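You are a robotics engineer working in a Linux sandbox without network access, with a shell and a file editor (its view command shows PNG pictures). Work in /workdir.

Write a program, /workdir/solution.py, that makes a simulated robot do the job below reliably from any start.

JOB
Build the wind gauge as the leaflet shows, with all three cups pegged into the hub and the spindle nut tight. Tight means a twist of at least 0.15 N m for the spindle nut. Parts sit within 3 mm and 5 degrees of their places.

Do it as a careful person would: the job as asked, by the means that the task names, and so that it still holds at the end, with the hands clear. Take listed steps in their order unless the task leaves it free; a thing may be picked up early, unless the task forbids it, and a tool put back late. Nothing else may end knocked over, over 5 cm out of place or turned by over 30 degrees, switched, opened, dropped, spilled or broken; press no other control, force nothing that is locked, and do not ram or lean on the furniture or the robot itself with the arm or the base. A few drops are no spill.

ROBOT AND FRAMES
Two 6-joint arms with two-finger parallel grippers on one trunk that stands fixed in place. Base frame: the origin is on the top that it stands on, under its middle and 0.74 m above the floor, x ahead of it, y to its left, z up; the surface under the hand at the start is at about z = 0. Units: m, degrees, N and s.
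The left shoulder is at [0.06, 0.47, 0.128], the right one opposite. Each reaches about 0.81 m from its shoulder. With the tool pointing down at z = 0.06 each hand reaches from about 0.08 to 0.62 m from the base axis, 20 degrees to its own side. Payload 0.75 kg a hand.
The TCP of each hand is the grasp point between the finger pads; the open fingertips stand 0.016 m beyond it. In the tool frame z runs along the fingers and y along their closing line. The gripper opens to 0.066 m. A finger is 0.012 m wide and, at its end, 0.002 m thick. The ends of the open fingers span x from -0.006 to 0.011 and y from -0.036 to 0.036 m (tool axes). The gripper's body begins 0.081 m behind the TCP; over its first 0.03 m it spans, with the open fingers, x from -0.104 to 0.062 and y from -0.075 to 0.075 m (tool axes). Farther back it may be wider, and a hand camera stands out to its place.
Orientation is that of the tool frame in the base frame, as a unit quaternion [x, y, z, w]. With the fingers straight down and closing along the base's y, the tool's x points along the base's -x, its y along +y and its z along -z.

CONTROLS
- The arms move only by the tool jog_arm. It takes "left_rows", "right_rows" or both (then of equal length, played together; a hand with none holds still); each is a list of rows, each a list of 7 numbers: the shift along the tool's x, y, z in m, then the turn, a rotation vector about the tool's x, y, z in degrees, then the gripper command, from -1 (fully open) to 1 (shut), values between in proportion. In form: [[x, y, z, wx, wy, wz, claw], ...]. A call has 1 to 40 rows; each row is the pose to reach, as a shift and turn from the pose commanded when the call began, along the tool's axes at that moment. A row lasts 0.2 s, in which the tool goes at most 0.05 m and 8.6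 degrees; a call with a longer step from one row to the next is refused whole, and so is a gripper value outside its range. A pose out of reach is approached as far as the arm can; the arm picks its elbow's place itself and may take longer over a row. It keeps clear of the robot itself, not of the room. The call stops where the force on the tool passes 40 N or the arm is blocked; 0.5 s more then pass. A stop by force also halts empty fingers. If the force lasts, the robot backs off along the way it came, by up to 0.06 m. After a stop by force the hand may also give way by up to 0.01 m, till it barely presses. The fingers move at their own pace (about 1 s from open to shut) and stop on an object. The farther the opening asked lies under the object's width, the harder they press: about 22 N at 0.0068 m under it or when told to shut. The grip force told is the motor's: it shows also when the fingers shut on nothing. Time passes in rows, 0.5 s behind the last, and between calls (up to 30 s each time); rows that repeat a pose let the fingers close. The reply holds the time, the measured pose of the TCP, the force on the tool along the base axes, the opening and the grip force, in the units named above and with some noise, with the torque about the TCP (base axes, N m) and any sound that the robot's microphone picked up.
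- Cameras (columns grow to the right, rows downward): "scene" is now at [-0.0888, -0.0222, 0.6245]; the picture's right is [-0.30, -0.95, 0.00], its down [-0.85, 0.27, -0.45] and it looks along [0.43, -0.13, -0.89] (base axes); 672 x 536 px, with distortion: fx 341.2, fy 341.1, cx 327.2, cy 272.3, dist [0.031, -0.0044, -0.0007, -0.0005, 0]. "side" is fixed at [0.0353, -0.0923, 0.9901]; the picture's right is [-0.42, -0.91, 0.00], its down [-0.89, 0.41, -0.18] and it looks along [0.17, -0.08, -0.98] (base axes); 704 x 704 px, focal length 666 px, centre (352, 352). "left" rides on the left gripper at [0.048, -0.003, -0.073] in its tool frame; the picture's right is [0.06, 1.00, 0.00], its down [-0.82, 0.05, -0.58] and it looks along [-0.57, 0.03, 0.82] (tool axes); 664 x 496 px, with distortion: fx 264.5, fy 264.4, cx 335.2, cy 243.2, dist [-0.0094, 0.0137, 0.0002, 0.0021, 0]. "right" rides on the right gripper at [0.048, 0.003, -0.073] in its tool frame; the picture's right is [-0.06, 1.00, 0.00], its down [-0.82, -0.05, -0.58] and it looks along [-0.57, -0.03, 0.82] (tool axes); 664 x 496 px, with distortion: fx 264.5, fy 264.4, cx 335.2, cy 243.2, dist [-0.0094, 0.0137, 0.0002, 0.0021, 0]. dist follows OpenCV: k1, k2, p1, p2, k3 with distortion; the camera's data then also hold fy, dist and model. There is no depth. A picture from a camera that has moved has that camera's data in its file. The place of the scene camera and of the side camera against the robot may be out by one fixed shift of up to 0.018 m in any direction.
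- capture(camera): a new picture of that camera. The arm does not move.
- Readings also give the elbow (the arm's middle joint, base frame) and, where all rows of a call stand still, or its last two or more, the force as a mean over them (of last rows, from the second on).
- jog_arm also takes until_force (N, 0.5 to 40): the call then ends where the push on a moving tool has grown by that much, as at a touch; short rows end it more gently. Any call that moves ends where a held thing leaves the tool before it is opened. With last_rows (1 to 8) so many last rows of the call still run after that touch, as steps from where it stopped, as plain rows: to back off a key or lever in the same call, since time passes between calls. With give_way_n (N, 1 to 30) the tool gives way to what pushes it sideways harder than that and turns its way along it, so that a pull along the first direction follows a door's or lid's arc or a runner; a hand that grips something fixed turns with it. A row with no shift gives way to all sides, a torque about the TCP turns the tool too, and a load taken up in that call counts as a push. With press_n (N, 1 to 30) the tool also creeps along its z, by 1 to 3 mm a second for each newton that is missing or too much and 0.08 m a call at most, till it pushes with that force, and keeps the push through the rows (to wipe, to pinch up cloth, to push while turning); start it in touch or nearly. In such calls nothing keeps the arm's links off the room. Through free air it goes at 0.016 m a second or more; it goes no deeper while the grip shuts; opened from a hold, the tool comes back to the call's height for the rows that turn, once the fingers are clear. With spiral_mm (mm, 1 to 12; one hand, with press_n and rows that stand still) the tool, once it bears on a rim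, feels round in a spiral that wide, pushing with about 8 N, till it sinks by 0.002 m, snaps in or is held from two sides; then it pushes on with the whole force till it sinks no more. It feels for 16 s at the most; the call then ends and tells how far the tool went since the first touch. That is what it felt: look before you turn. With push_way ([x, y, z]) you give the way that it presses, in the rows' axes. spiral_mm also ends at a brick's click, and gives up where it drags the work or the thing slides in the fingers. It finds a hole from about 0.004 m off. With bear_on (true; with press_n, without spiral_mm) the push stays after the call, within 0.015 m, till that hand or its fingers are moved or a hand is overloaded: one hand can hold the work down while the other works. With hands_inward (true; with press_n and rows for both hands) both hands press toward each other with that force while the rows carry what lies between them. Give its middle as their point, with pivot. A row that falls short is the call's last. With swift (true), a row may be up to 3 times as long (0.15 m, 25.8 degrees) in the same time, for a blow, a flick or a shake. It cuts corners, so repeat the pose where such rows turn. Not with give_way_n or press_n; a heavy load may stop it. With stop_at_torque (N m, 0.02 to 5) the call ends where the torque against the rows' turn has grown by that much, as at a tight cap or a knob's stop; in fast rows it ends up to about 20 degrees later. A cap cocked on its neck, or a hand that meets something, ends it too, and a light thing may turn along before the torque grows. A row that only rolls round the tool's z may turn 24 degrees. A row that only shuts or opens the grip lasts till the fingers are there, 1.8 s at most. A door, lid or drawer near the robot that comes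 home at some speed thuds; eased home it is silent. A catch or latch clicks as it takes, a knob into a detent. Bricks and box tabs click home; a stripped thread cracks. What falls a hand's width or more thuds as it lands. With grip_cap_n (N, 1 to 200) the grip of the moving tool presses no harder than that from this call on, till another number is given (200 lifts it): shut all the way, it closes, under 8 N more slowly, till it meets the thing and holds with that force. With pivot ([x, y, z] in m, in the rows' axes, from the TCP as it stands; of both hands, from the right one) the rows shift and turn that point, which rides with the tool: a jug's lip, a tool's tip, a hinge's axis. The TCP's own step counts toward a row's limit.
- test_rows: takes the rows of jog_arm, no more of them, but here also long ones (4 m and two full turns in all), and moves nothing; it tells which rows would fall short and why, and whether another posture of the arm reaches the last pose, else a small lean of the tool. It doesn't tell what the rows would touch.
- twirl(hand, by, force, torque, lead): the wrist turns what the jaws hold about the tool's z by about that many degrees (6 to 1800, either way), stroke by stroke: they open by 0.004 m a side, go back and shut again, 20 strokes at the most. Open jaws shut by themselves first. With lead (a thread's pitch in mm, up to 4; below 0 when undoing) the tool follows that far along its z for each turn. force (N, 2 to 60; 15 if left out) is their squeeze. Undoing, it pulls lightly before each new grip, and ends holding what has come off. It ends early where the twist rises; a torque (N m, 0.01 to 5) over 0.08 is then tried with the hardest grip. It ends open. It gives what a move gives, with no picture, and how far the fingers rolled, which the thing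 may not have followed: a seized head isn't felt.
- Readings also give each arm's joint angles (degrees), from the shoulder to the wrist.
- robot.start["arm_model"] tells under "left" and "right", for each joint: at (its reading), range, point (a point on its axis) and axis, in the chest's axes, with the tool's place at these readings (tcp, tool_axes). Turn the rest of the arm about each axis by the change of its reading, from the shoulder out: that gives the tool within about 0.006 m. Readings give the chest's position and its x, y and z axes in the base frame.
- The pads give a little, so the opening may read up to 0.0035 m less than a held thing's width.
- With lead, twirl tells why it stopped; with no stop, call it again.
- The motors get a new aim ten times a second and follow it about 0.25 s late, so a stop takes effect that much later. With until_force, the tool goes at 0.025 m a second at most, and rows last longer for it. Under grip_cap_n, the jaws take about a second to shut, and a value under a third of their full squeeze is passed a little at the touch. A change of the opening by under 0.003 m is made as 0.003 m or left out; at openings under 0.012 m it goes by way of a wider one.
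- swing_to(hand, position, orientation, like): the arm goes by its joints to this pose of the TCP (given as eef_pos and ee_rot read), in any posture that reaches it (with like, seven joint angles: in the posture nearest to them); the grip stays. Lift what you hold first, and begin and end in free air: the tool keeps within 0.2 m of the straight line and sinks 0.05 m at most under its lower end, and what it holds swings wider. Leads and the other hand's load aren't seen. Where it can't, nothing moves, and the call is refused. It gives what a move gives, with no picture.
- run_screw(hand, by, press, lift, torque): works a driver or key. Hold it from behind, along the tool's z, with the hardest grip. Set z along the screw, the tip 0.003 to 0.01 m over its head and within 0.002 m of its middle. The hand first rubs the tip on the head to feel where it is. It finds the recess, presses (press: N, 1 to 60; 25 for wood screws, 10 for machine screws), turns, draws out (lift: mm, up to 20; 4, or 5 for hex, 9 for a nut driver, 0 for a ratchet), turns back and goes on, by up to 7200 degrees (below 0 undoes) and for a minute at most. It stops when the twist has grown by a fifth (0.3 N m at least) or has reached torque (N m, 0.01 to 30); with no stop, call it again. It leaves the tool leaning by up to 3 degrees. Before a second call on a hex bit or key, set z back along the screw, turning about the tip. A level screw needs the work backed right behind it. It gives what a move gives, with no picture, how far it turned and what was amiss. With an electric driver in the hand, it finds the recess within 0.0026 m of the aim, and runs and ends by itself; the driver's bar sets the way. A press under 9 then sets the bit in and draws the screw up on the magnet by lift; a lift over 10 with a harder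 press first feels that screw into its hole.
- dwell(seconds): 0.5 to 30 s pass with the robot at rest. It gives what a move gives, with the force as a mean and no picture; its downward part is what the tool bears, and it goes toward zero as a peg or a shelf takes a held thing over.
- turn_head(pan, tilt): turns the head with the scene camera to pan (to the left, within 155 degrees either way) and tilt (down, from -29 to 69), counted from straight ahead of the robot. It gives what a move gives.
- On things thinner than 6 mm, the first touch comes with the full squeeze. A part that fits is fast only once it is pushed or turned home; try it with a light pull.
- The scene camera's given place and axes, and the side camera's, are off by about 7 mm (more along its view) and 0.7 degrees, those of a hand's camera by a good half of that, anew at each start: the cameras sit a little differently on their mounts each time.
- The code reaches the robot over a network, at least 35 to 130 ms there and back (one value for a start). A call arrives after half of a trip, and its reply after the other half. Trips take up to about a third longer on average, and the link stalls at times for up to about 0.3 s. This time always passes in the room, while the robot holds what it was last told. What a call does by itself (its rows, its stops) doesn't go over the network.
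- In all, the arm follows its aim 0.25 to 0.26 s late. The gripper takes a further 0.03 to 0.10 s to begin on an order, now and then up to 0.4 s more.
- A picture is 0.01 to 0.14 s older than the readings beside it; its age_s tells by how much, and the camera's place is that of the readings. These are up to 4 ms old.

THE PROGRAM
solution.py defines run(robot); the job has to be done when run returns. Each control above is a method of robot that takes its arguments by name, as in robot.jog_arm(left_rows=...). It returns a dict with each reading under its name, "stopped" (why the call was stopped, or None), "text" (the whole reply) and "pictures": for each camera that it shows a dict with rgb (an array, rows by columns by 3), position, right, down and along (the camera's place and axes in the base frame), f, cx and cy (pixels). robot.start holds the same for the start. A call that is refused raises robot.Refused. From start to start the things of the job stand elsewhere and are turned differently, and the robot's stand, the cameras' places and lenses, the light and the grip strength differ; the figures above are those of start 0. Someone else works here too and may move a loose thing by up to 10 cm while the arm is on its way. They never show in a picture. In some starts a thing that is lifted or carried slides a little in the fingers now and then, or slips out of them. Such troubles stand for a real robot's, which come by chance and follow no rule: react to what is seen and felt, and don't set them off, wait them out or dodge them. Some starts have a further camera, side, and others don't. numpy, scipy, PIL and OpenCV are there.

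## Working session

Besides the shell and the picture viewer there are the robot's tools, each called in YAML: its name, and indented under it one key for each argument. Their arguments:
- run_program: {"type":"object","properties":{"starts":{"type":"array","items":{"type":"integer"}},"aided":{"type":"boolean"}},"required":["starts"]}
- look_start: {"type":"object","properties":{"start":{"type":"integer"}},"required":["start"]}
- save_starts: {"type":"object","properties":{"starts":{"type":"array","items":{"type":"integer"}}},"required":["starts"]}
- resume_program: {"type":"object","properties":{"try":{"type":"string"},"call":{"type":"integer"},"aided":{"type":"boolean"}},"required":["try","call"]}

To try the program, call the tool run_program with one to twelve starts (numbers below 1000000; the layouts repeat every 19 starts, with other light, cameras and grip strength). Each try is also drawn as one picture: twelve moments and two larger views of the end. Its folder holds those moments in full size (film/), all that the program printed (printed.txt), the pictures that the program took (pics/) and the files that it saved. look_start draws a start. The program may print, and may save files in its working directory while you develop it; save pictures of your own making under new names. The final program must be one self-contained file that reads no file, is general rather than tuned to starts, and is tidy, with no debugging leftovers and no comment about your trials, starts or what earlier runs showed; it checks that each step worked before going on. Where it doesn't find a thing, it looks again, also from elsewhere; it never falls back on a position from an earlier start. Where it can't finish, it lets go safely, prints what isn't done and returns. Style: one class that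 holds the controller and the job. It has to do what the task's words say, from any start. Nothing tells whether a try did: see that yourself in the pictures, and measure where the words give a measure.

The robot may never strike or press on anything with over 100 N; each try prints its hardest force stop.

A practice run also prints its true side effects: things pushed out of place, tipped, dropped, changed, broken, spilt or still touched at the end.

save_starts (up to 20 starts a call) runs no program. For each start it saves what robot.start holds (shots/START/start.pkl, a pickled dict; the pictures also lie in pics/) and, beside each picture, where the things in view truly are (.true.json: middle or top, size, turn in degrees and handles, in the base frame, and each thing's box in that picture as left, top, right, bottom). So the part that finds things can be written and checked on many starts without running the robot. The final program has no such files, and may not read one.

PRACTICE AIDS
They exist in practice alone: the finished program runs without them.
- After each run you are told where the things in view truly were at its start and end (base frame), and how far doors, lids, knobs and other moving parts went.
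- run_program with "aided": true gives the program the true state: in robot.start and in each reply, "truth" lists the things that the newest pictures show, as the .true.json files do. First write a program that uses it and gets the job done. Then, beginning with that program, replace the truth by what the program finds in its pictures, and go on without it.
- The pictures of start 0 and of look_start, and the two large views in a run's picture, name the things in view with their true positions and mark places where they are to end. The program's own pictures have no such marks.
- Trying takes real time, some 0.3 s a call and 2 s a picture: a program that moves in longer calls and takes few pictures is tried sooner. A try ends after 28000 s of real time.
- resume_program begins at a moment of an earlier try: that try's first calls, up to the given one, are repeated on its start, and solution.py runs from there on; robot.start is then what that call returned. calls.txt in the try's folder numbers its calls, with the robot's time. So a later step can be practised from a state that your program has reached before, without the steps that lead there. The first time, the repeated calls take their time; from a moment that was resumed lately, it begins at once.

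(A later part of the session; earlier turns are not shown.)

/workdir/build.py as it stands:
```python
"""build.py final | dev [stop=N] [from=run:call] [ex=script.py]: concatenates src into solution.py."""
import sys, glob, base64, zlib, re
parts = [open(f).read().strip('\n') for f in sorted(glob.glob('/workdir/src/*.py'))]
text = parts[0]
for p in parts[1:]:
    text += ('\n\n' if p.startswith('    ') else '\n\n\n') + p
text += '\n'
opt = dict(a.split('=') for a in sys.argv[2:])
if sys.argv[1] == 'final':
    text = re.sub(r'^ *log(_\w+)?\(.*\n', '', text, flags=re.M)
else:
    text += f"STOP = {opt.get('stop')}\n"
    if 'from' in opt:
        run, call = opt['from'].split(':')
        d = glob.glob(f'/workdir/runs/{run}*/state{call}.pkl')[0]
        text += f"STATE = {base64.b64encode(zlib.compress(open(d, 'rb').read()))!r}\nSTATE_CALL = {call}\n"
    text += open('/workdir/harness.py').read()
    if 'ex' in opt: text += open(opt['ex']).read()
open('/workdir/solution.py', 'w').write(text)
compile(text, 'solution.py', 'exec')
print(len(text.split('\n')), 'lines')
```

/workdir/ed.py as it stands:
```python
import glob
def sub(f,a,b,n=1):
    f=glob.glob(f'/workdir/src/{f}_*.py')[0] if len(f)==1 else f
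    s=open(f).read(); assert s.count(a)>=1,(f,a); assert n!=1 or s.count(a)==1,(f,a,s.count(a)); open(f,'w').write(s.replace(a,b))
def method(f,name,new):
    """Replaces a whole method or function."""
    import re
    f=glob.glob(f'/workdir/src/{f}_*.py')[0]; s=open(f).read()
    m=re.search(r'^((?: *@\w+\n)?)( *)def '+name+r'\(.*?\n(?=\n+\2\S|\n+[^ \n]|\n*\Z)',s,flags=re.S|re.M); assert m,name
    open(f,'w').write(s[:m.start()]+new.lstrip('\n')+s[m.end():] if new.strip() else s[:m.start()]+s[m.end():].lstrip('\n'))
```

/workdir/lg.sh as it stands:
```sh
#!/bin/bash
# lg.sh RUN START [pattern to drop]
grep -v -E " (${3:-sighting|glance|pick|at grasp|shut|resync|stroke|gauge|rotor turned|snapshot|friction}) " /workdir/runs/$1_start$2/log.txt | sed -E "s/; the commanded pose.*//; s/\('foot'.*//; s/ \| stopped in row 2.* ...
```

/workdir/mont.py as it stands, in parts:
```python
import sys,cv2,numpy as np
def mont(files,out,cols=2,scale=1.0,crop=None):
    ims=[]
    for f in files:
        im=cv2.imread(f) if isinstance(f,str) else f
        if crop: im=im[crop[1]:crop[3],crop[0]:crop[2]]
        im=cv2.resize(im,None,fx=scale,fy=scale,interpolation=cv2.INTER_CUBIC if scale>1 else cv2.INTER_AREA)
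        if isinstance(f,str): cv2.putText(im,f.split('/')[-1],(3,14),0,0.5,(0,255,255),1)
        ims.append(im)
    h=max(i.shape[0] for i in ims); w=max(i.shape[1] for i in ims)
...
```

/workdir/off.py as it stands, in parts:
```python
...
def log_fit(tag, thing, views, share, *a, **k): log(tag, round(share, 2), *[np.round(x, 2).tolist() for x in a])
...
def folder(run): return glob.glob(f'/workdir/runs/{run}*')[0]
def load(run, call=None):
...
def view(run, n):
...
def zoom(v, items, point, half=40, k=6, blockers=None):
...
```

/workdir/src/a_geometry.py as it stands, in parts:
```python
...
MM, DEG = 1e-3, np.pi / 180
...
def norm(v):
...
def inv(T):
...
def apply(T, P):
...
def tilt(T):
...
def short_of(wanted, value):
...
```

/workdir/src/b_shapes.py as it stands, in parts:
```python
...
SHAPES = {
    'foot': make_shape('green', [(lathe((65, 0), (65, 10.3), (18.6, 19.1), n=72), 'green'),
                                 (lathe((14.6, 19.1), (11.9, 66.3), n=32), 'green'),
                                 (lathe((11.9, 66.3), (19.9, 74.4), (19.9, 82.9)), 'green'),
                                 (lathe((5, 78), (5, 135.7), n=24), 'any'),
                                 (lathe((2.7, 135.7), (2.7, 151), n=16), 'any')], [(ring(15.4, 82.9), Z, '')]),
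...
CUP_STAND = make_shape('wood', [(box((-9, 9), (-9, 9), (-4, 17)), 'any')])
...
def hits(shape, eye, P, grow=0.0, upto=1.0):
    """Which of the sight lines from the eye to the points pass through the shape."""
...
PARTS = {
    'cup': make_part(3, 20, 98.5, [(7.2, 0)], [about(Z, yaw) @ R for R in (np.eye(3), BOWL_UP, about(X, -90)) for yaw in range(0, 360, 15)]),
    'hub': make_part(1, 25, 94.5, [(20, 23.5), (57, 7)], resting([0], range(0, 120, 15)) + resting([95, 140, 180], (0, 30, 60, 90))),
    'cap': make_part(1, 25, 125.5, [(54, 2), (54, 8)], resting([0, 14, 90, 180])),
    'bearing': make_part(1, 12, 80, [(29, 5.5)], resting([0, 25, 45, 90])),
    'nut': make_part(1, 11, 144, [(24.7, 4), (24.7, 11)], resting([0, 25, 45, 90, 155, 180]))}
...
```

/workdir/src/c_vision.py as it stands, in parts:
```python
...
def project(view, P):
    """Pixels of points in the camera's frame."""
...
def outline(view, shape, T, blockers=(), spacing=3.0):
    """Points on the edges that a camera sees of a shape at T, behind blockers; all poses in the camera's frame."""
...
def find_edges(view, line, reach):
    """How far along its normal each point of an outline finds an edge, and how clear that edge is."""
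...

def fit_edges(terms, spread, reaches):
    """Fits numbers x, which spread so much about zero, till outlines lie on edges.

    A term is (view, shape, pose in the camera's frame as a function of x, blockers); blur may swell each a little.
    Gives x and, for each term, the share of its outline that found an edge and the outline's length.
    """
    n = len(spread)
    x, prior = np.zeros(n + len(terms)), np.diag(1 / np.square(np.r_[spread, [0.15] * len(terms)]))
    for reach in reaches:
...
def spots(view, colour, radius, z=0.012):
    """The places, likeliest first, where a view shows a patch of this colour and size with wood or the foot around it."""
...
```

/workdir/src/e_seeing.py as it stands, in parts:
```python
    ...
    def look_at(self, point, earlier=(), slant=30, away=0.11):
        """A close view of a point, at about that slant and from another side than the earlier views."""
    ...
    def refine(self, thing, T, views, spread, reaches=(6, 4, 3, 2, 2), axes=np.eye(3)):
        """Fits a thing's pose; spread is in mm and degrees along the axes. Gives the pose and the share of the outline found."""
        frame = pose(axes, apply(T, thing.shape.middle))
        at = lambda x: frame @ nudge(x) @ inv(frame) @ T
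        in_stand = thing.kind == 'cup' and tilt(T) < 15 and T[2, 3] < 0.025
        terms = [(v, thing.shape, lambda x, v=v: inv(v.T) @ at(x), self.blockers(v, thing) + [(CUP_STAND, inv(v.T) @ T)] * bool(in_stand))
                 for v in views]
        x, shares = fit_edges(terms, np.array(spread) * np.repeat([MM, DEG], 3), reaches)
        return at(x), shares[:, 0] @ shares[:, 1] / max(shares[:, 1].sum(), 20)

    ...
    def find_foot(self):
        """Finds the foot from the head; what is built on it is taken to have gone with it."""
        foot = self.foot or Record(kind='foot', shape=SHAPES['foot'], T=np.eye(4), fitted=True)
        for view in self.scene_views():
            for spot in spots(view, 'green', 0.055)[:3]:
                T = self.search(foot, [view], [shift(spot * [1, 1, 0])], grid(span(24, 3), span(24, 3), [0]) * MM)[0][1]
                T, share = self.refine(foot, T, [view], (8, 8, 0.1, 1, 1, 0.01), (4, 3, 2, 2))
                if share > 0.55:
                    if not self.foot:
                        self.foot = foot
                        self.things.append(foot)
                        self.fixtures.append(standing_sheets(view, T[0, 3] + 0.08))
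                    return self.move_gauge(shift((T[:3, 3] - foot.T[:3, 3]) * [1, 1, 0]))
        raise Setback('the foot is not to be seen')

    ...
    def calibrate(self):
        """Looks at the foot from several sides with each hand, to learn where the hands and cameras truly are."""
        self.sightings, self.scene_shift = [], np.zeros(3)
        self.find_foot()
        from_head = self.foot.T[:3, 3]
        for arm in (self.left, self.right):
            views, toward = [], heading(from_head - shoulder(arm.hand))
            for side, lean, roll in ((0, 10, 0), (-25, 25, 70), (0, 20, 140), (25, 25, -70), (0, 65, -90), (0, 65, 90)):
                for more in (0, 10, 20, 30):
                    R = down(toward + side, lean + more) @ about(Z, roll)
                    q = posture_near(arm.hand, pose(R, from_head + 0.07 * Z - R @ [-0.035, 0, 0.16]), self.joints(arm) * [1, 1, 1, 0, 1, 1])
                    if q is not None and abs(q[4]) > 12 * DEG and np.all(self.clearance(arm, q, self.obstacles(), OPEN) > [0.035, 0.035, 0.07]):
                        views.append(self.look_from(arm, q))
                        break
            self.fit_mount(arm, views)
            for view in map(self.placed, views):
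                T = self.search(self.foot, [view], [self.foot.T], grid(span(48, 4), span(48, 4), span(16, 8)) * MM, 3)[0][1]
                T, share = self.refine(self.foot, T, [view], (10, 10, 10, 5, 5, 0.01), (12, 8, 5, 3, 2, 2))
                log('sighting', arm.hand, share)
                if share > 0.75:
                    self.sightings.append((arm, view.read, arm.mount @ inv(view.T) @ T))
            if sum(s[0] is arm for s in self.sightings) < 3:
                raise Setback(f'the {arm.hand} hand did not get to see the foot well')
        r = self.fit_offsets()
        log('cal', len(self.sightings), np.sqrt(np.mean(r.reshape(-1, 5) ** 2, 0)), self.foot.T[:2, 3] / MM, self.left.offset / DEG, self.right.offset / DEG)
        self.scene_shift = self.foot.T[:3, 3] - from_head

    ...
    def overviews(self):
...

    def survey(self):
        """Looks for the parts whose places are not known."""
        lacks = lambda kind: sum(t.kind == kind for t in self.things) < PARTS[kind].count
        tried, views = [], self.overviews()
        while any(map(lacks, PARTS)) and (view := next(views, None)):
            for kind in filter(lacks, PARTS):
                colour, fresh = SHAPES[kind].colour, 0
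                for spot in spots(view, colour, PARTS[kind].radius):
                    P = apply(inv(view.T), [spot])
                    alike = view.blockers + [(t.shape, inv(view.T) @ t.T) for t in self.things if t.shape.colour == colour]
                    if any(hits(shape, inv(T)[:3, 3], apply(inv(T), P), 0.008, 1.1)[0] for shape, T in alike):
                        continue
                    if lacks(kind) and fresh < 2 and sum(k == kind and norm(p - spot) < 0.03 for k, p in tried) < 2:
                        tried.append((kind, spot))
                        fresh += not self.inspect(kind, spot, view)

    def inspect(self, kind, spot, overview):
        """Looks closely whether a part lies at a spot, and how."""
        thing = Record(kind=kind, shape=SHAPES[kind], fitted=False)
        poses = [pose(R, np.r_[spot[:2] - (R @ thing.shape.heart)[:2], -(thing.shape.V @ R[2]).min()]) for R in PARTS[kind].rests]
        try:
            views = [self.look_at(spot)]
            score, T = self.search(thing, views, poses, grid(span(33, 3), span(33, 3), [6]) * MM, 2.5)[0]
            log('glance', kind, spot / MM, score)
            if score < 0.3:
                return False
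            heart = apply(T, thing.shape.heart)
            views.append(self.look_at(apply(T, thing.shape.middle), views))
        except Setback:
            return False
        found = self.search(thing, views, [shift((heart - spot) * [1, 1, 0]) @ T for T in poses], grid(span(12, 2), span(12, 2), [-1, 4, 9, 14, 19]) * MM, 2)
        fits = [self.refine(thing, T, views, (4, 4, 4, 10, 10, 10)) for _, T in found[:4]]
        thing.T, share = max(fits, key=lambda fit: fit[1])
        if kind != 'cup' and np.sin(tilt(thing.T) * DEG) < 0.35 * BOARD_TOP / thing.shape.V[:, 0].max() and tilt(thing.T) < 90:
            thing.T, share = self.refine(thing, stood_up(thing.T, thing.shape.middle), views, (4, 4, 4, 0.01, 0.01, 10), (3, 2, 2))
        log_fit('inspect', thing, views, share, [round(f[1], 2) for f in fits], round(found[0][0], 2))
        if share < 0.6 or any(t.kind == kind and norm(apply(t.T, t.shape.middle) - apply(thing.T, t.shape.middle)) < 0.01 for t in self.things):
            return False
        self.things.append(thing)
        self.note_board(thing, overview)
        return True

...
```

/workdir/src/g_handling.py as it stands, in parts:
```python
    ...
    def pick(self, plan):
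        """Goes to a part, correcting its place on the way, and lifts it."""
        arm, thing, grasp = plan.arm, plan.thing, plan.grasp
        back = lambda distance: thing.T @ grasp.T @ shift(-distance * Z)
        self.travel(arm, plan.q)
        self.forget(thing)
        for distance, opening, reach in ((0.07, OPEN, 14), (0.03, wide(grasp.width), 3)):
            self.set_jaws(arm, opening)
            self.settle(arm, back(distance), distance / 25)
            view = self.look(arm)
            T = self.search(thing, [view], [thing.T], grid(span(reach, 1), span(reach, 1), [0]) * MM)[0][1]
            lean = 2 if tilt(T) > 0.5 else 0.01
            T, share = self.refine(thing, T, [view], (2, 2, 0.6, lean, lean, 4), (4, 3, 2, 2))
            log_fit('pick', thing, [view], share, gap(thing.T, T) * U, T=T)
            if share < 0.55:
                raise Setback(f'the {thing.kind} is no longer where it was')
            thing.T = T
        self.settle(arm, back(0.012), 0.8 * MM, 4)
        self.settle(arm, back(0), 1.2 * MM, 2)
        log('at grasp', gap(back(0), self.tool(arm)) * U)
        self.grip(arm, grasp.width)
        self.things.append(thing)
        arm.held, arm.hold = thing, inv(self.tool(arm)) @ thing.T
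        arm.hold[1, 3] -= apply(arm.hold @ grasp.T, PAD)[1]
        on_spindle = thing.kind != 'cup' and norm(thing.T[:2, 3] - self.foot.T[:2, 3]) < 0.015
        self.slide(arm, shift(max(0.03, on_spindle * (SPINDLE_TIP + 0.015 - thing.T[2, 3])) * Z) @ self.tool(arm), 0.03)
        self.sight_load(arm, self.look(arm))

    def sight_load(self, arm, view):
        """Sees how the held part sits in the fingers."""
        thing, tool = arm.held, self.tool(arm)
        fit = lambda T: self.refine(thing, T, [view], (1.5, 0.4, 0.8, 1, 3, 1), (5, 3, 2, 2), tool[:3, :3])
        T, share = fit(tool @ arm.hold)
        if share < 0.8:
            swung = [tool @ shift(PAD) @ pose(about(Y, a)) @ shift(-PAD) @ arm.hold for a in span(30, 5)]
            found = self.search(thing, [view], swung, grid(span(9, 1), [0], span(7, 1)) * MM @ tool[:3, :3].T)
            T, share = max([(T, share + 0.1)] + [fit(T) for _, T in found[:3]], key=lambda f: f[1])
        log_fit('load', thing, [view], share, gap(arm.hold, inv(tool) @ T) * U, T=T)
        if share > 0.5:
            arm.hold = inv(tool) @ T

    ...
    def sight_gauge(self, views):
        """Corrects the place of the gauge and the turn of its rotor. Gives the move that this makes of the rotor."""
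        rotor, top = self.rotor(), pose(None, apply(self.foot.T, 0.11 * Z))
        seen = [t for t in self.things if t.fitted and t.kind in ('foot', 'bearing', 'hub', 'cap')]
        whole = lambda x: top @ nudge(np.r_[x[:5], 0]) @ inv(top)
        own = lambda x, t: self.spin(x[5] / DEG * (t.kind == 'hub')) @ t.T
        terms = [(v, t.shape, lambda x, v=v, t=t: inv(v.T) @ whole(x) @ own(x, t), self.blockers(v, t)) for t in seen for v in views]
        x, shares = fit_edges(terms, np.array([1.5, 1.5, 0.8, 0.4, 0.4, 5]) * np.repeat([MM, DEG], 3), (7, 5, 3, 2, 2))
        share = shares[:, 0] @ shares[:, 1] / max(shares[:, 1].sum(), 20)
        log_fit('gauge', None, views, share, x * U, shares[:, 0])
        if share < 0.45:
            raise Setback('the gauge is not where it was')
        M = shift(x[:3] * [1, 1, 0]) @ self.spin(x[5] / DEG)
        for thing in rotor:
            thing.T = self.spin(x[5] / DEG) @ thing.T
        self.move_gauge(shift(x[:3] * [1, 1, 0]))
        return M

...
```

View /workdir/v/a.jpg

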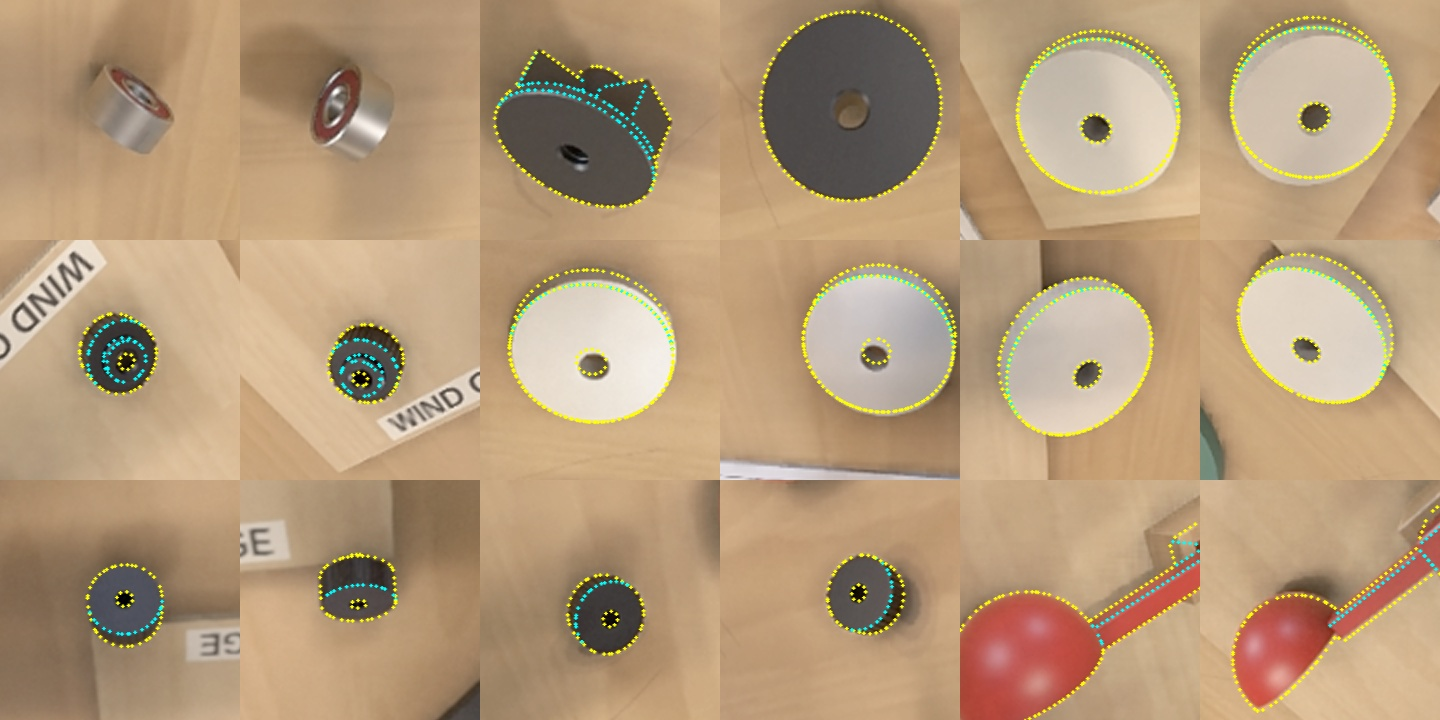

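```bash
cd /workdir; python3 - <<'EOF'
from ed import *
sub('e',"""        fits = [self.refine(thing, T, views, (4, 4, 4, 10, 10, 10)) for _, T in found[:4]]
""","""        tilts = [round(tilt(T)) for _, T in found]
        fits = [self.refine(thing, T, views, (4, 4, 4, 8, 8, 10)) for i, (_, T) in enumerate(found) if tilts[:i].count(tilts[i]) < 2]
""")
sub('e',"if score < 0.3:","if score < 0.12:")
method('e','survey','''
    def survey(self):
        """Looks for the parts whose places are not known."""
        lacks = lambda kind: sum(t.kind == kind for t in self.things) < PARTS[kind].count
        tried, views = [], self.overviews()
        while any(map(lacks, PARTS)) and (view := next(views, None)):
            for kind, colour in [(kind, SHAPES[kind].colour) for kind in PARTS] + [('bearing', 'white')]:
                misses = 0
                for spot in spots(view, colour, PARTS[kind].radius) if lacks(kind) else ():
                    alike = [(shape, view.T @ T) for shape, T in view.blockers] + [(t.shape, t.T) for t in self.things if t.shape.colour == colour]
                    known = any(hits(shape, apply(inv(T), view.T[:3, 3]), apply(inv(T), [spot]), 0.008, 1.1)[0] for shape, T in alike)
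                    if lacks(kind) and not known and misses < 2 and sum(k == kind and norm(p - spot) < 0.03 for k, p in tried) < 2:
                        tried.append((kind, spot))
                        misses += not self.inspect(kind, spot, view)
''')
EOF
python3 t23.py | grep -v glance; cat > t24.py <<'EOF'
from off import *
from mont import mont
b=load('023_start0'); cup=[t for t in b.things if t.kind=='cup' and tilt(t.T)<10][0]
ims=[]
for n in [n for n in sorted(int(re.findall(r'view(\d+)',f)[0]) for f in glob.glob(folder('023_start0')+'/view*.pkl')) if n<=70][-2:]:
    v=view('023_start0',n); T=inv(v.T)@cup.T
    l=outline(v,cup.shape,T,v.blockers+[(CUP_STAND,T)]); off,cl=find_edges(v,l,2)
    print(np.column_stack([l.P/MM,off,cl*10])[l.outer&((abs(off)>1.1)|(cl<.12))][::3].T)
    ims.append(zoom(v,[(cup.shape,cup.T)],apply(cup.T,[.035,0,.02]),70,5,v.blockers+[(CUP_STAND,T)]))
mont(ims,'v/b.jpg',2,1)
EOF
python3 t24.py
```

```text
   inspect 0.73 [0.71, 0.73, 0.32, 0.24, 0.24, 0.16, 0.15] 0.35
024 184 bearing True [-4.2 -0.7 -1.1] 91 90 0.6
   inspect 0.98 [0.98, 0.73, 0.4, 0.39, 0.42, 0.36, 0.32, 0.41] 0.6399999856948853
024 190 hub True [-4.7  0.  -2. ] 140 140 2.4
   inspect 0.92 [0.67, 0.67, 0.92, 0.87, 0.15, 0.15] 0.6600000262260437
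024 196 cap True [-4.1 -0.3 -1.7] 180 180 0.6
   inspect 0.97 [0.9, 0.91, 0.97, 0.91, 0.81, 0.72, 0.83, 0.76, 0.56, 0.52] 0.7699999809265137
024 202 nut True [-4.1  0.4 -0.7] 179 180 0.8
   inspect 0.67 [0.66, 0.62, 0.67, 0.66, 0.13, 0.11] 0.6299999952316284
023_start5 77 cap True [-6.4  4.  -0.7] 7 0 0.7
   inspect 0.94 [0.65, 0.94, 0.63, 0.68, 0.12, 0.16] 0.5899999737739563
023_start0 86 cap True [-4.4  0.5 -1.5] 11 12 0.7
   inspect 1.0 [1.0, 0.7, 0.62, 0.51, 0.59, 0.67, 0.63, 0.6, 0.62, 0.41] 0.6399999856948853
023_start8 94 nut True [-1.7  5.6 -2.4] 46 46 0.8
   inspect 1.0 [0.87, 0.81, 1.0, 0.83, 0.87, 0.9, 0.8, 0.71, 0.39, 0.43] 0.7099999785423279
023_start0 100 nut True [-3.6  0.5 -0.1] 0 0 0.8
   inspect 0.66 [0.66, 0.34, 0.39, 0.25] 0.6299999952316284
023_start0 70 cup True [-3.2 -0.3 -0.6] 1 1 1.2
[[ 18.   91.4  90.8]
 [  3.8 -15.  -15.4]
 [ 24.5  14.1  13.4]
 [  1.5  -1.2  -1.1]
 [  6.4   6.    6. ]]
[[  6.   -1.    4.2  39.9  33.4  26.9  20.5  14.    8.3  14.8  21.3  27.7  34.2  40.7  47.2  60.5  49.5  58.8  76.   87.3  56.1  69.5  58.9  61.7]
 [  4.9   6.    6.   -3.8  -3.8  -3.8  -3.8  -3.8   3.8   3.8   3.8   3.8   3.8   3.8   3.8  -0.   -0.   -0.   -0.   -0.  -12.4  -0.  -17.2 -20.5]
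 [ 24.7  24.7  24.7  17.3  17.3  17.3  17.3  17.3  24.5  24.5  24.5  24.5  24.5  24.5  24.5  42.7  30.5  41.7  45.6  41.1   6.8  45.7   9.2  11.6]
 [ -1.3  -1.7  -1.6   1.4   1.3   1.3   1.3   1.4  -1.5  -1.5  -1.5  -1.5  -1.5  -1.5  -1.6  -1.5  -1.5  -1.5  -1.8  -1.9   1.6  -1.6   1.6   1.6]
 [  4.9   6.4   6.7   5.    5.5   6.3   6.6   6.3   7.6   7.7   7.8   7.8   7.8   7.9   7.8   7.7   8.4   8.    7.7   7.7   7.7   7.6   8.3   6.8]]
```

View /workdir/v/b.jpg

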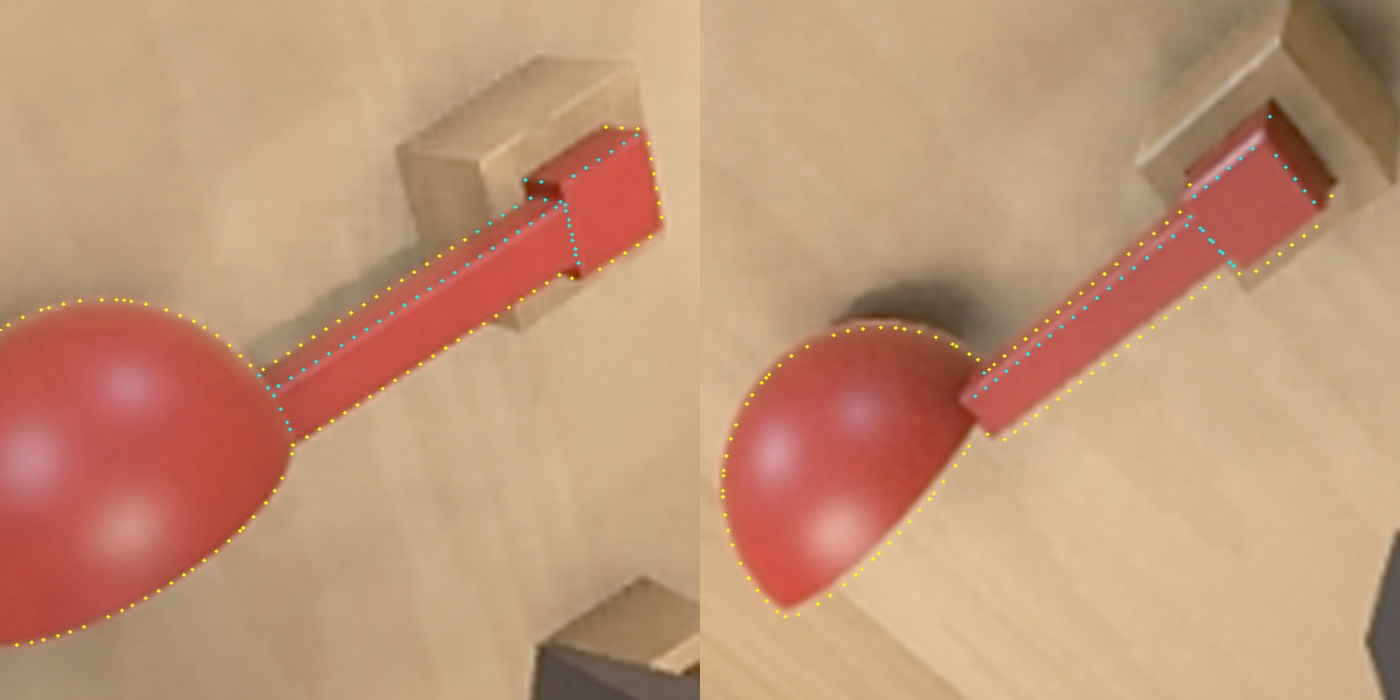

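```bash
cd /workdir; python3 - <<'EOF'
from ed import *
method('c','fit_edges','''
def fit_edges(terms, spread, reaches, slack=0.0):
    """Fits numbers x, which spread so much about zero, till outlines lie on edges.

    A term is (view, shape, pose in the camera's frame as a function of x, blockers). Blur may swell each outline a little,
    and each view may be out by about slack pixels. Gives x and the share of the outlines that found an edge.
    """
    n, views = len(spread), np.unique([id(term[0]) for term in terms])
    prior = np.diag(1 / np.square(np.r_[spread, [0.15] * len(terms), [slack + 0.001] * 2 * len(views)]))
    x, found = np.zeros(len(prior)), []
    for reach in reaches:
        rows, found = [], []
        for (view, shape, place, blockers), own in zip(terms, np.eye(len(terms))):
            line = outline(view, shape, place(x[:n]), blockers)
            if line.outer.sum() >= 8:
                J = [np.sum((project(view, apply(place(x[:n] + 1e-6 * e), line.P)) - line.uv) * line.n, 1) / 1e-6 for e in np.eye(n)]
                flaws = np.column_stack([np.outer(line.outer, own), np.kron(views == id(view), line.n)])
                line.uv += (flaws @ x[n:])[:, None] * line.n
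                off, clear = find_edges(view, line, reach)
                rows.append((np.column_stack([*J, flaws]), off, clear * (line.outer | (reach < 2.6))))
                found.extend(((np.abs(off) < 1.1) & (clear > 0.12))[line.outer])
        if not rows:
            break
        J, off, clear = map(np.concatenate, zip(*rows))
        step = 0 * x
        for k in range(1, 6):
            w = clear / (1 + ((off - J @ step) / max(0.5, reach * 0.6 ** k)) ** 2) ** 2 / max(1, reach / 2) ** 2
            step = np.linalg.solve(prior + J.T @ (J * w[:, None]), J.T @ (w * off) - prior @ x)
        x = x + step
    return x[:n], sum(found) / max(len(found), 20)
''')
sub('e',"""        x, shares = fit_edges(terms, np.array(spread) * np.repeat([MM, DEG], 3), reaches)
        return at(x), shares[:, 0] @ shares[:, 1] / max(shares[:, 1].sum(), 20)""","""        x, share = fit_edges(terms, np.array(spread) * np.repeat([MM, DEG], 3), reaches, len(views) - 1)
        return at(x), share""")
sub('g',"""        x, shares = fit_edges(terms, np.array([1.5, 1.5, 0.8, 0.4, 0.4, 5]) * np.repeat([MM, DEG], 3), (7, 5, 3, 2, 2))
        share = shares[:, 0] @ shares[:, 1] / max(shares[:, 1].sum(), 20)
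        log_fit('gauge', None, views, share, x * U, shares[:, 0])""","""        x, share = fit_edges(terms, np.array([1.5, 1.5, 0.8, 0.4, 0.4, 5]) * np.repeat([MM, DEG], 3), (7, 5, 3, 2, 2), len(views) - 1)
        log_fit('gauge', None, views, share, x * U)""")
EOF
python3 t23.py | grep -v glance
```

```text
   inspect 0.78 [0.77, 0.78, 0.32, 0.24, 0.23, 0.16, 0.18] 0.35
024 184 bearing True [-4.1 -0.7 -1.3] 91 90 0.6
   inspect 0.99 [0.99, 0.71, 0.39, 0.43, 0.43, 0.35, 0.32, 0.42] 0.6399999856948853
024 190 hub True [-4.2  0.1 -2.8] 140 140 2.5
   inspect 0.93 [0.66, 0.67, 0.93, 0.86, 0.15, 0.16] 0.6600000262260437
024 196 cap True [-4.  -0.3 -1.8] 180 180 0.7
   inspect 0.97 [0.9, 0.92, 0.97, 0.94, 0.82, 0.74, 0.84, 0.81, 0.55, 0.48] 0.7699999809265137
024 202 nut True [-4.1  0.4 -0.7] 179 180 0.8
   inspect 0.97 [0.97, 0.9, 0.66, 0.66, 0.15, 0.11] 0.6299999952316284
023_start5 77 cap True [-5.4  2.  -0.9] 0 0 0.8
   inspect 0.94 [0.62, 0.94, 0.59, 0.66, 0.12, 0.16] 0.5899999737739563
023_start0 86 cap True [-4.5  0.4 -1.3] 12 12 0.7
   inspect 1.0 [1.0, 0.71, 0.62, 0.56, 0.58, 0.64, 0.64, 0.61, 0.64, 0.43] 0.6399999856948853
023_start8 94 nut True [-1.7  5.6 -2.4] 46 46 0.9
   inspect 1.0 [0.87, 0.79, 1.0, 0.86, 0.87, 0.9, 0.8, 0.78, 0.42, 0.43] 0.7099999785423279
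023_start0 100 nut True [-3.6  0.5  0. ] 0 0 0.9
   inspect 0.98 [0.98, 0.53, 0.52, 0.27] 0.6299999952316284
023_start0 70 cup True [-3.  -0.2 -1.7] 2 1 1.3
```

```bash
cd /workdir; python3 - <<'EOF'
from ed import *
sub('c',"found.extend(((np.abs(off) < 1.1) & (clear > 0.12))[line.outer])","found.extend((short_of(1, (off / 1.45) ** 2) * (clear > 0.12))[line.outer])")
sub('e',"views.append(self.look_at(apply(T, thing.shape.middle), views))","views.append(self.look_at(apply(T, thing.shape.middle), views, away=0.06 + 2 * PARTS[kind].radius))")
sub('e',"if share > 0.75:","if share > 0.7:")
sub('e',"if share > 0.55:","if share > 0.5:")
sub('g',"if share < 0.55:","if share < 0.52:")
EOF
python3 t23.py | grep inspect; ls runs/024_start0/*.pkl | grep state; python3 build.py dev from=024_start0:202
```

```text
   inspect 0.7 [0.69, 0.7, 0.3, 0.22, 0.2, 0.14, 0.16] 0.35
   inspect 0.97 [0.97, 0.67, 0.35, 0.39, 0.38, 0.32, 0.28, 0.39] 0.6399999856948853
   inspect 0.9 [0.61, 0.62, 0.9, 0.85, 0.13, 0.14] 0.6600000262260437
   inspect 0.93 [0.87, 0.85, 0.93, 0.85, 0.76, 0.66, 0.76, 0.71, 0.52, 0.42] 0.7699999809265137
   inspect 0.96 [0.96, 0.89, 0.6, 0.6, 0.13, 0.1] 0.6299999952316284
   inspect 0.93 [0.57, 0.93, 0.54, 0.6, 0.12, 0.15] 0.5899999737739563
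   inspect 0.96 [0.96, 0.64, 0.57, 0.49, 0.54, 0.58, 0.59, 0.58, 0.61, 0.41] 0.6399999856948853
   inspect 0.96 [0.85, 0.71, 0.96, 0.81, 0.8, 0.83, 0.78, 0.69, 0.37, 0.37] 0.7099999785423279
   inspect 0.94 [0.94, 0.48, 0.48, 0.25] 0.6299999952316284
runs/024_start0/state202.pkl
1554 lines
```

resume_program:
  try: "024_start0"
  call: 202
  aided: true

```text
start 0: the program ran to its end; ended at 1484 s after 614 calls; force stops 15, the hardest at 65 N; side effects: none; picture: runs/025_start0/film.png
truly, at the start (base frame, m): ball bearing middle [0.23, -0.413, 0.007], turned 104.0 degrees; rotor hub middle [0.312, -0.266, 0.024], turned -89.0 degrees; wind cup middle [0.129, -0.029, 0.009], turned -35.0 degrees; wind cup middle [0.318, 0.162, 0.033], turned -91.0 degrees; wind cup middle [0.231, 0.132, 0.017], turned -99.0 degrees; rain cap middle [0.309, -0.184, 0.012], turned 102.0 degrees; spindle nut middle [0.162, -0.112, 0.007], turned -138.0 degrees; wind gauge foot middle [0.337, -0.05, 0.076], turned -90.0 degrees; wind gauge cup board middle [0.316, 0.168, 0.015], turned -91.0 degrees; wind gauge leaflet middle [0.603, -0.064, 0.133], turned -91.0 degrees; wind gauge hub board middle [0.317, -0.276, 0.012], turned -89.0 degrees
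truly, at the end (base frame, m): ball bearing middle [0.443, -0.418, 0.015], turned -120.0 degrees; rotor hub middle [0.177, -0.535, 0.027], turned 90.0 degrees; wind cup middle [0.129, -0.029, 0.009], turned -35.0 degrees; wind cup middle [0.303, 0.17, 0.033], turned -89.0 degrees; wind cup middle [0.22, 0.137, 0.017], turned -98.0 degrees; rain cap middle [0.44, -0.291, 0.014], turned -165.0 degrees; spindle nut middle [0.205, -0.248, 0.015], turned -91.0 degrees; wind gauge hub board middle [0.317, -0.276, 0.012], turned -89.0 degrees
truly, parts that move: record player platter turns from 0 (shut) to 360 (open) degrees: -0 at the start, -0 to -0 on the way, -0 at the end
Setback: the bearing is not to be seen
Setback: the bearing is not to be seen
Setback: the left arm was stopped on its way
Setback: the left arm was stopped on its way
Setback: the bearing is not to be seen
Setback: the left arm was stopped on its way
Setback: the left arm was stopped on its way
Setback: the left arm was stopped on its way
The hands could not be taken clear: the left arm was stopped on its way
Not done: fitting the bearing, fitting the hub, fitting the cup, fitting the cup, fitting the cup, fitting the cap, fitting the nut, tightening the nut
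```

```bash
cd /workdir; ./lg.sh 025 0 'sighting|resync|rotor turned|snapshot' | cut -c1-150 | awk 'NR<=110'
```

```text
209 glance hub [ 185.  -547.5   12. ] 0.34
214 inspect hub at [ 172.2 -534.9   26.1] tilt 96 err [-4.8  0.1 -0.9] t96 share 0.72 [0.72 0.61 0.27 0.26 0.23 0.21 0.15 0.14] 0.47
218 glance cap [ 437.5 -290.    12. ] 0.61
221 inspect cap at [ 436.  -291.3   12.2] tilt 180 err [-4.  -0.3 -1.8] t180 share 0.88 [0.62 0.62 0.88 0.83 0.16 0.15] 0.62
224 glance bearing [ 695. -360.   12.] 0.11
227 glance bearing [ 432.5 -412.5   12. ] 0.02
230 glance nut [ 202.5 -247.5   12. ] 0.74
233 inspect nut at [ 200.2 -248.2   14. ] tilt 179 err [-4.8 -0.2 -1. ] t180 share 0.93 [0.66 0.79 0.67 0.76 0.89 0.68 0.72 0.93 0.42 0.47] 0.73
236 glance bearing [ 170. -305.   12.] 0.00
240 glance bearing [170. 145.  12.] 0.14
244 inspect bearing at [207.3 125.7  34. ] tilt 91 err [-235.7  543.7   19. ] t90 share 0.22 [0.13 0.07 0.10 0.12 0.18 0.21 0.22] 0.64
252 glance bearing [ 570. -270.   12.] 0.00
256 glance bearing [700. 180.  12.] 0.18
259 inspect bearing at [707.1 198.4  26.1] tilt 89 err [264.1 616.4  11.1] t90 share 0.22 [0.13 0.22 0.20 0.09 0.11 0.09 0.14] 0.11
263 glance bearing [167.5 140.   12. ] 0.09
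266 glance bearing [170.  197.5  12. ] 0.00
272 glance bearing [ 695.  -382.5   12. ] 0.21
275 inspect bearing at [ 716.3 -421.5   15.5] tilt 48 err [273.3  -3.5   0.5] t90 share 0.17 [0.17 0.14 0.14 0.15 0.13 0.11 0.17] 0.13
278 glance bearing [ 435.  -412.5   12. ] 0.04
282 glance bearing [ 172.5 -305.    12. ] 0.00
285 glance bearing [175. 200.  12.] 0.00
291 glance bearing [510.   22.5  12. ] 0.18
296 inspect bearing at [499.7  25.1  25.5] tilt 46 err [ 56.7 443.1  10.5] t90 share 0.24 [0.14 0.24 0.15 0.13 0.21 0.17 0.15] 0.16
299 glance bearing [505. -40.  12.] 0.16
303 inspect bearing at [510.4 -49.5  29.7] tilt 89 err [ 67.4 368.5  14.7] t90 share 0.30 [0.23 0.17 0.14 0.15 0.27 0.30 0.28] 0.15
306 glance bearing [ 507.5 -115.    12. ] 0.05
311 glance bearing [315.  25.  12.] 0.00
320 glance bearing [697.5 180.   12. ] 0.18
324 inspect bearing at [713.  198.5  13.5] tilt 89 err [270.  616.5  -1.5] t90 share 0.15 [0.07 0.08 0.08 0.08 0.15 0.14 0.10] 0.11
329 glance bearing [662.5 137.5  12. ] 0.13
329 SETBACK no hand can get a view there
332 glance bearing [340.  237.5  12. ] 0.14
336 inspect bearing at [328.4 203.6  24.8] tilt 0 err [-114.6  621.6    9.8] t90 share 0.20 [0.14 0.03 0.06 0.14 0.13 0.12 0.19] 0.41
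342 glance bearing [702.5 285.   12. ] 0.09
345 glance bearing [637.5 647.5  12. ] 0.09
348 glance bearing [557.5 647.5  12. ] 0.02
354 glance bearing [535. 140.  12.] 0.22
358 inspect bearing at [520.5 105.3  14.9] tilt 44 err [ 77.5 523.3  -0.1] t90 share 0.24 [0.24 0.21 0.19 0.16 0.13 0.15 0.12] 0.16
363 glance bearing [510.   27.5  12. ] 0.20
367 inspect bearing at [510.9  55.   12.2] tilt 26 err [ 67.9 473.   -2.8] t90 share 0.22 [0.21 0.20 0.22 0.22 0.21 0.21 0.20] 0.18
371 glance bearing [437.5 -67.5  12. ] 0.00
374 glance bearing [507.5 135.   12. ] 0.18
378 inspect bearing at [523.3 124.   11.9] tilt 29 err [ 80.3 542.   -3.1] t90 share 0.26 [0.25 0.25 0.17 0.26 0.16 0.14 0.11] 0.16
385 glance bearing [ 685. -315.   12.] 0.15
390 inspect bearing at [ 722.5 -338.4   31.4] tilt 25 err [279.5  79.6  16.4] t90 share 0.26 [0.26 0.16 0.18 0.12 0.10 0.12 0.06] 0.12
393 glance bearing [ 682.5 -425.    12. ] 0.17
397 inspect bearing at [ 712.3 -384.8   13.6] tilt 90 err [269.3  33.2  -1.4] t90 share 0.25 [0.14 0.13 0.17 0.17 0.13 0.25 0.21] 0.13
401 glance bearing [ 610.  -152.5   12. ] 0.00
404 glance bearing [ 500. -265.   12.] 0.00
410 glance bearing [  72.5 -750.    12. ] 0.00
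415 glance bearing [ 175. -250.   12.] 0.01
423 glance bearing [  20. -670.   12.] 0.00
426 glance bearing [   5.  -632.5   12. ] 0.00
433 glance bearing [240.  647.5  12. ] 0.00
433 SETBACK the bearing is not to be seen
440 gauge  share 0.91 [-0.1 -0.  -0.2  0.2 -0.2  0. ]
440 confirm bearing at [333.7 -50.1 130.6] tilt 0 err [-109.3  367.9  115.6] t90 share 0.04 0.00 [-0.  -0.  43.7 -0.1 -0.1 -0.1]
446 glance bearing [ 695. -360.   12.] 0.17
449 inspect bearing at [ 713.3 -396.2   28.1] tilt 88 err [270.3  21.8  13.1] t90 share 0.24 [0.12 0.13 0.14 0.11 0.24 0.24 0.12] 0.16
452 glance bearing [ 432.5 -412.5   12. ] 0.03
456 glance bearing [ 170. -305.   12.] 0.00
459 glance bearing [170. 145.  12.] 0.16
462 inspect bearing at [211.5 109.8  21.2] tilt 0 err [-231.5  527.8    6.2] t90 share 0.43 [0.24 0.22 0.06 0.07 0.24 0.29 0.32] 0.30
469 glance bearing [ 695. -335.   12.] 0.13
472 inspect bearing at [ 712.8 -380.    29.4] tilt 87 err [269.8  38.   14.4] t90 share 0.30 [0.19 0.16 0.13 0.12 0.10 0.30 0.30] 0.12
477 glance bearing [ 692.5 -240.    12. ] 0.23
480 inspect bearing at [ 689.9 -271.1   21.2] tilt 22 err [246.9 146.9   6.2] t90 share 0.21 [0.20 0.19 0.16 0.16 0.21 0.15 0.18] 0.18
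484 glance bearing [ 167.5 -310.    12. ] 0.00
487 glance bearing [167.5 195.   12. ] 0.00
493 glance bearing [ 695.  -382.5   12. ] 0.22
498 inspect bearing at [ 706.7 -408.9   32.6] tilt 42 err [263.7   9.1  17.6] t90 share 0.14 [0.13 0.13 0.11 0.11 0.10 0.12 0.14] 0.15
501 glance bearing [ 435.  -412.5   12. ] 0.01
504 glance bearing [ 480.  -147.5   12. ] 0.05
507 glance bearing [575.  -97.5  12. ] 0.28
510 inspect bearing at [570.5 -92.5  16.4] tilt 25 err [127.5 325.5   1.4] t90 share 0.18 [0.15 0.15 0.13 0.18 0.14 0.12 0.17] 0.19
514 SETBACK no hand can get a view there
518 glance bearing [535.  257.5  12. ] 0.22
522 inspect bearing at [538.2 221.5  16.9] tilt 26 err [ 95.2 639.5   1.9] t90 share 0.25 [0.25 0.24 0.20 0.19 0.16 0.12 0.14] 0.15
527 glance bearing [ 520. -145.   12.] 0.08
530 glance bearing [520. -90.  12.] 0.24
534 inspect bearing at [539.3 -59.1  23.6] tilt 90 err [ 96.3 358.9   8.6] t90 share 0.23 [0.22 0.23 0.13 0.15 0.22 0.22 0.19] 0.25
540 glance bearing [525.  137.5  12. ] 0.19
545 inspect bearing at [523.  145.4  34.5] tilt 90 err [ 80.  563.4  19.5] t90 share 0.28 [0.14 0.17 0.13 0.28 0.26 0.13 0.13] 0.13
551 glance bearing [520.   72.5  12. ] 0.17
556 inspect bearing at [556.9  72.7  24.7] tilt 45 err [113.9 490.7   9.7] t90 share 0.20 [0.15 0.20 0.18 0.18 0.17 0.15 0.12] 0.11
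556 SETBACK no hand can get a view there
556 SETBACK no hand can get a view there
562 glance bearing [557.5 252.5  12. ] 0.21
566 inspect bearing at [538.2 229.4  15.3] tilt 44 err [ 95.2 647.4   0.3] t90 share 0.25 [0.25 0.20 0.13 0.16 0.18 0.17 0.22] 0.16
572 glance bearing [170.  147.5  12. ] 0.13
576 inspect bearing at [213.1 116.1  16.9] tilt 0 err [-229.9  534.1    1.9] t90 share 0.41 [0.19 0.22 0.37 0.30 0.24 0.26 0.44] 0.42
578 TEXT jog_arm stopped in row 11 (left hand): the arm was blocked (hand on something outside)
578 SETBACK the left arm was stopped on its way
585 glance bearing [527.5 247.5  12. ] 0.22
588 inspect bearing at [540.5 223.2  12.3] tilt 27 err [ 97.5 641.2  -2.7] t90 share 0.24 [0.22 0.22 0.24 0.18 0.12 0.14 0.22] 0.15
592 glance bearing [520. 175.  12.] 0.00
599 glance bearing [ 685. -275.   12.] 0.20
599 SETBACK no hand can get a view there
602 glance bearing [ 685. -320.   12.] 0.19
607 inspect bearing at [ 707.2 -361.7   19.1] tilt 47 err [264.2  56.3   4.1] t90 share 0.12 [0.11 0.10 0.12 0.09 0.10 0.10 0.08] 0.14
612 glance bearing [ 612.5 -120.    12. ] 0.00
618 glance bearing [ 507.5 -242.5   12. ] 0.00
625 glance bearing [ 710.  -492.5   12. ] 0.20
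628 inspect bearing at [ 712.1 -510.5   11.2] tilt 94 err [269.1 -92.5  -3.8] t90 share 0.29 [0.12 0.14 0.12 0.10 0.07 0.28 0.29] 0.13
631 glance bearing [   5. -750.   12.] 0.00
634 glance bearing [ 105. -750.   12.] 0.00
640 glance bearing [  20.  -667.5   12. ] 0.00
643 glance bearing [ 272.5 -750.    12. ] 0.01
650 glance bearing [240.  647.5  12. ] 0.00
650 SETBACK the bearing is not to be seen
```

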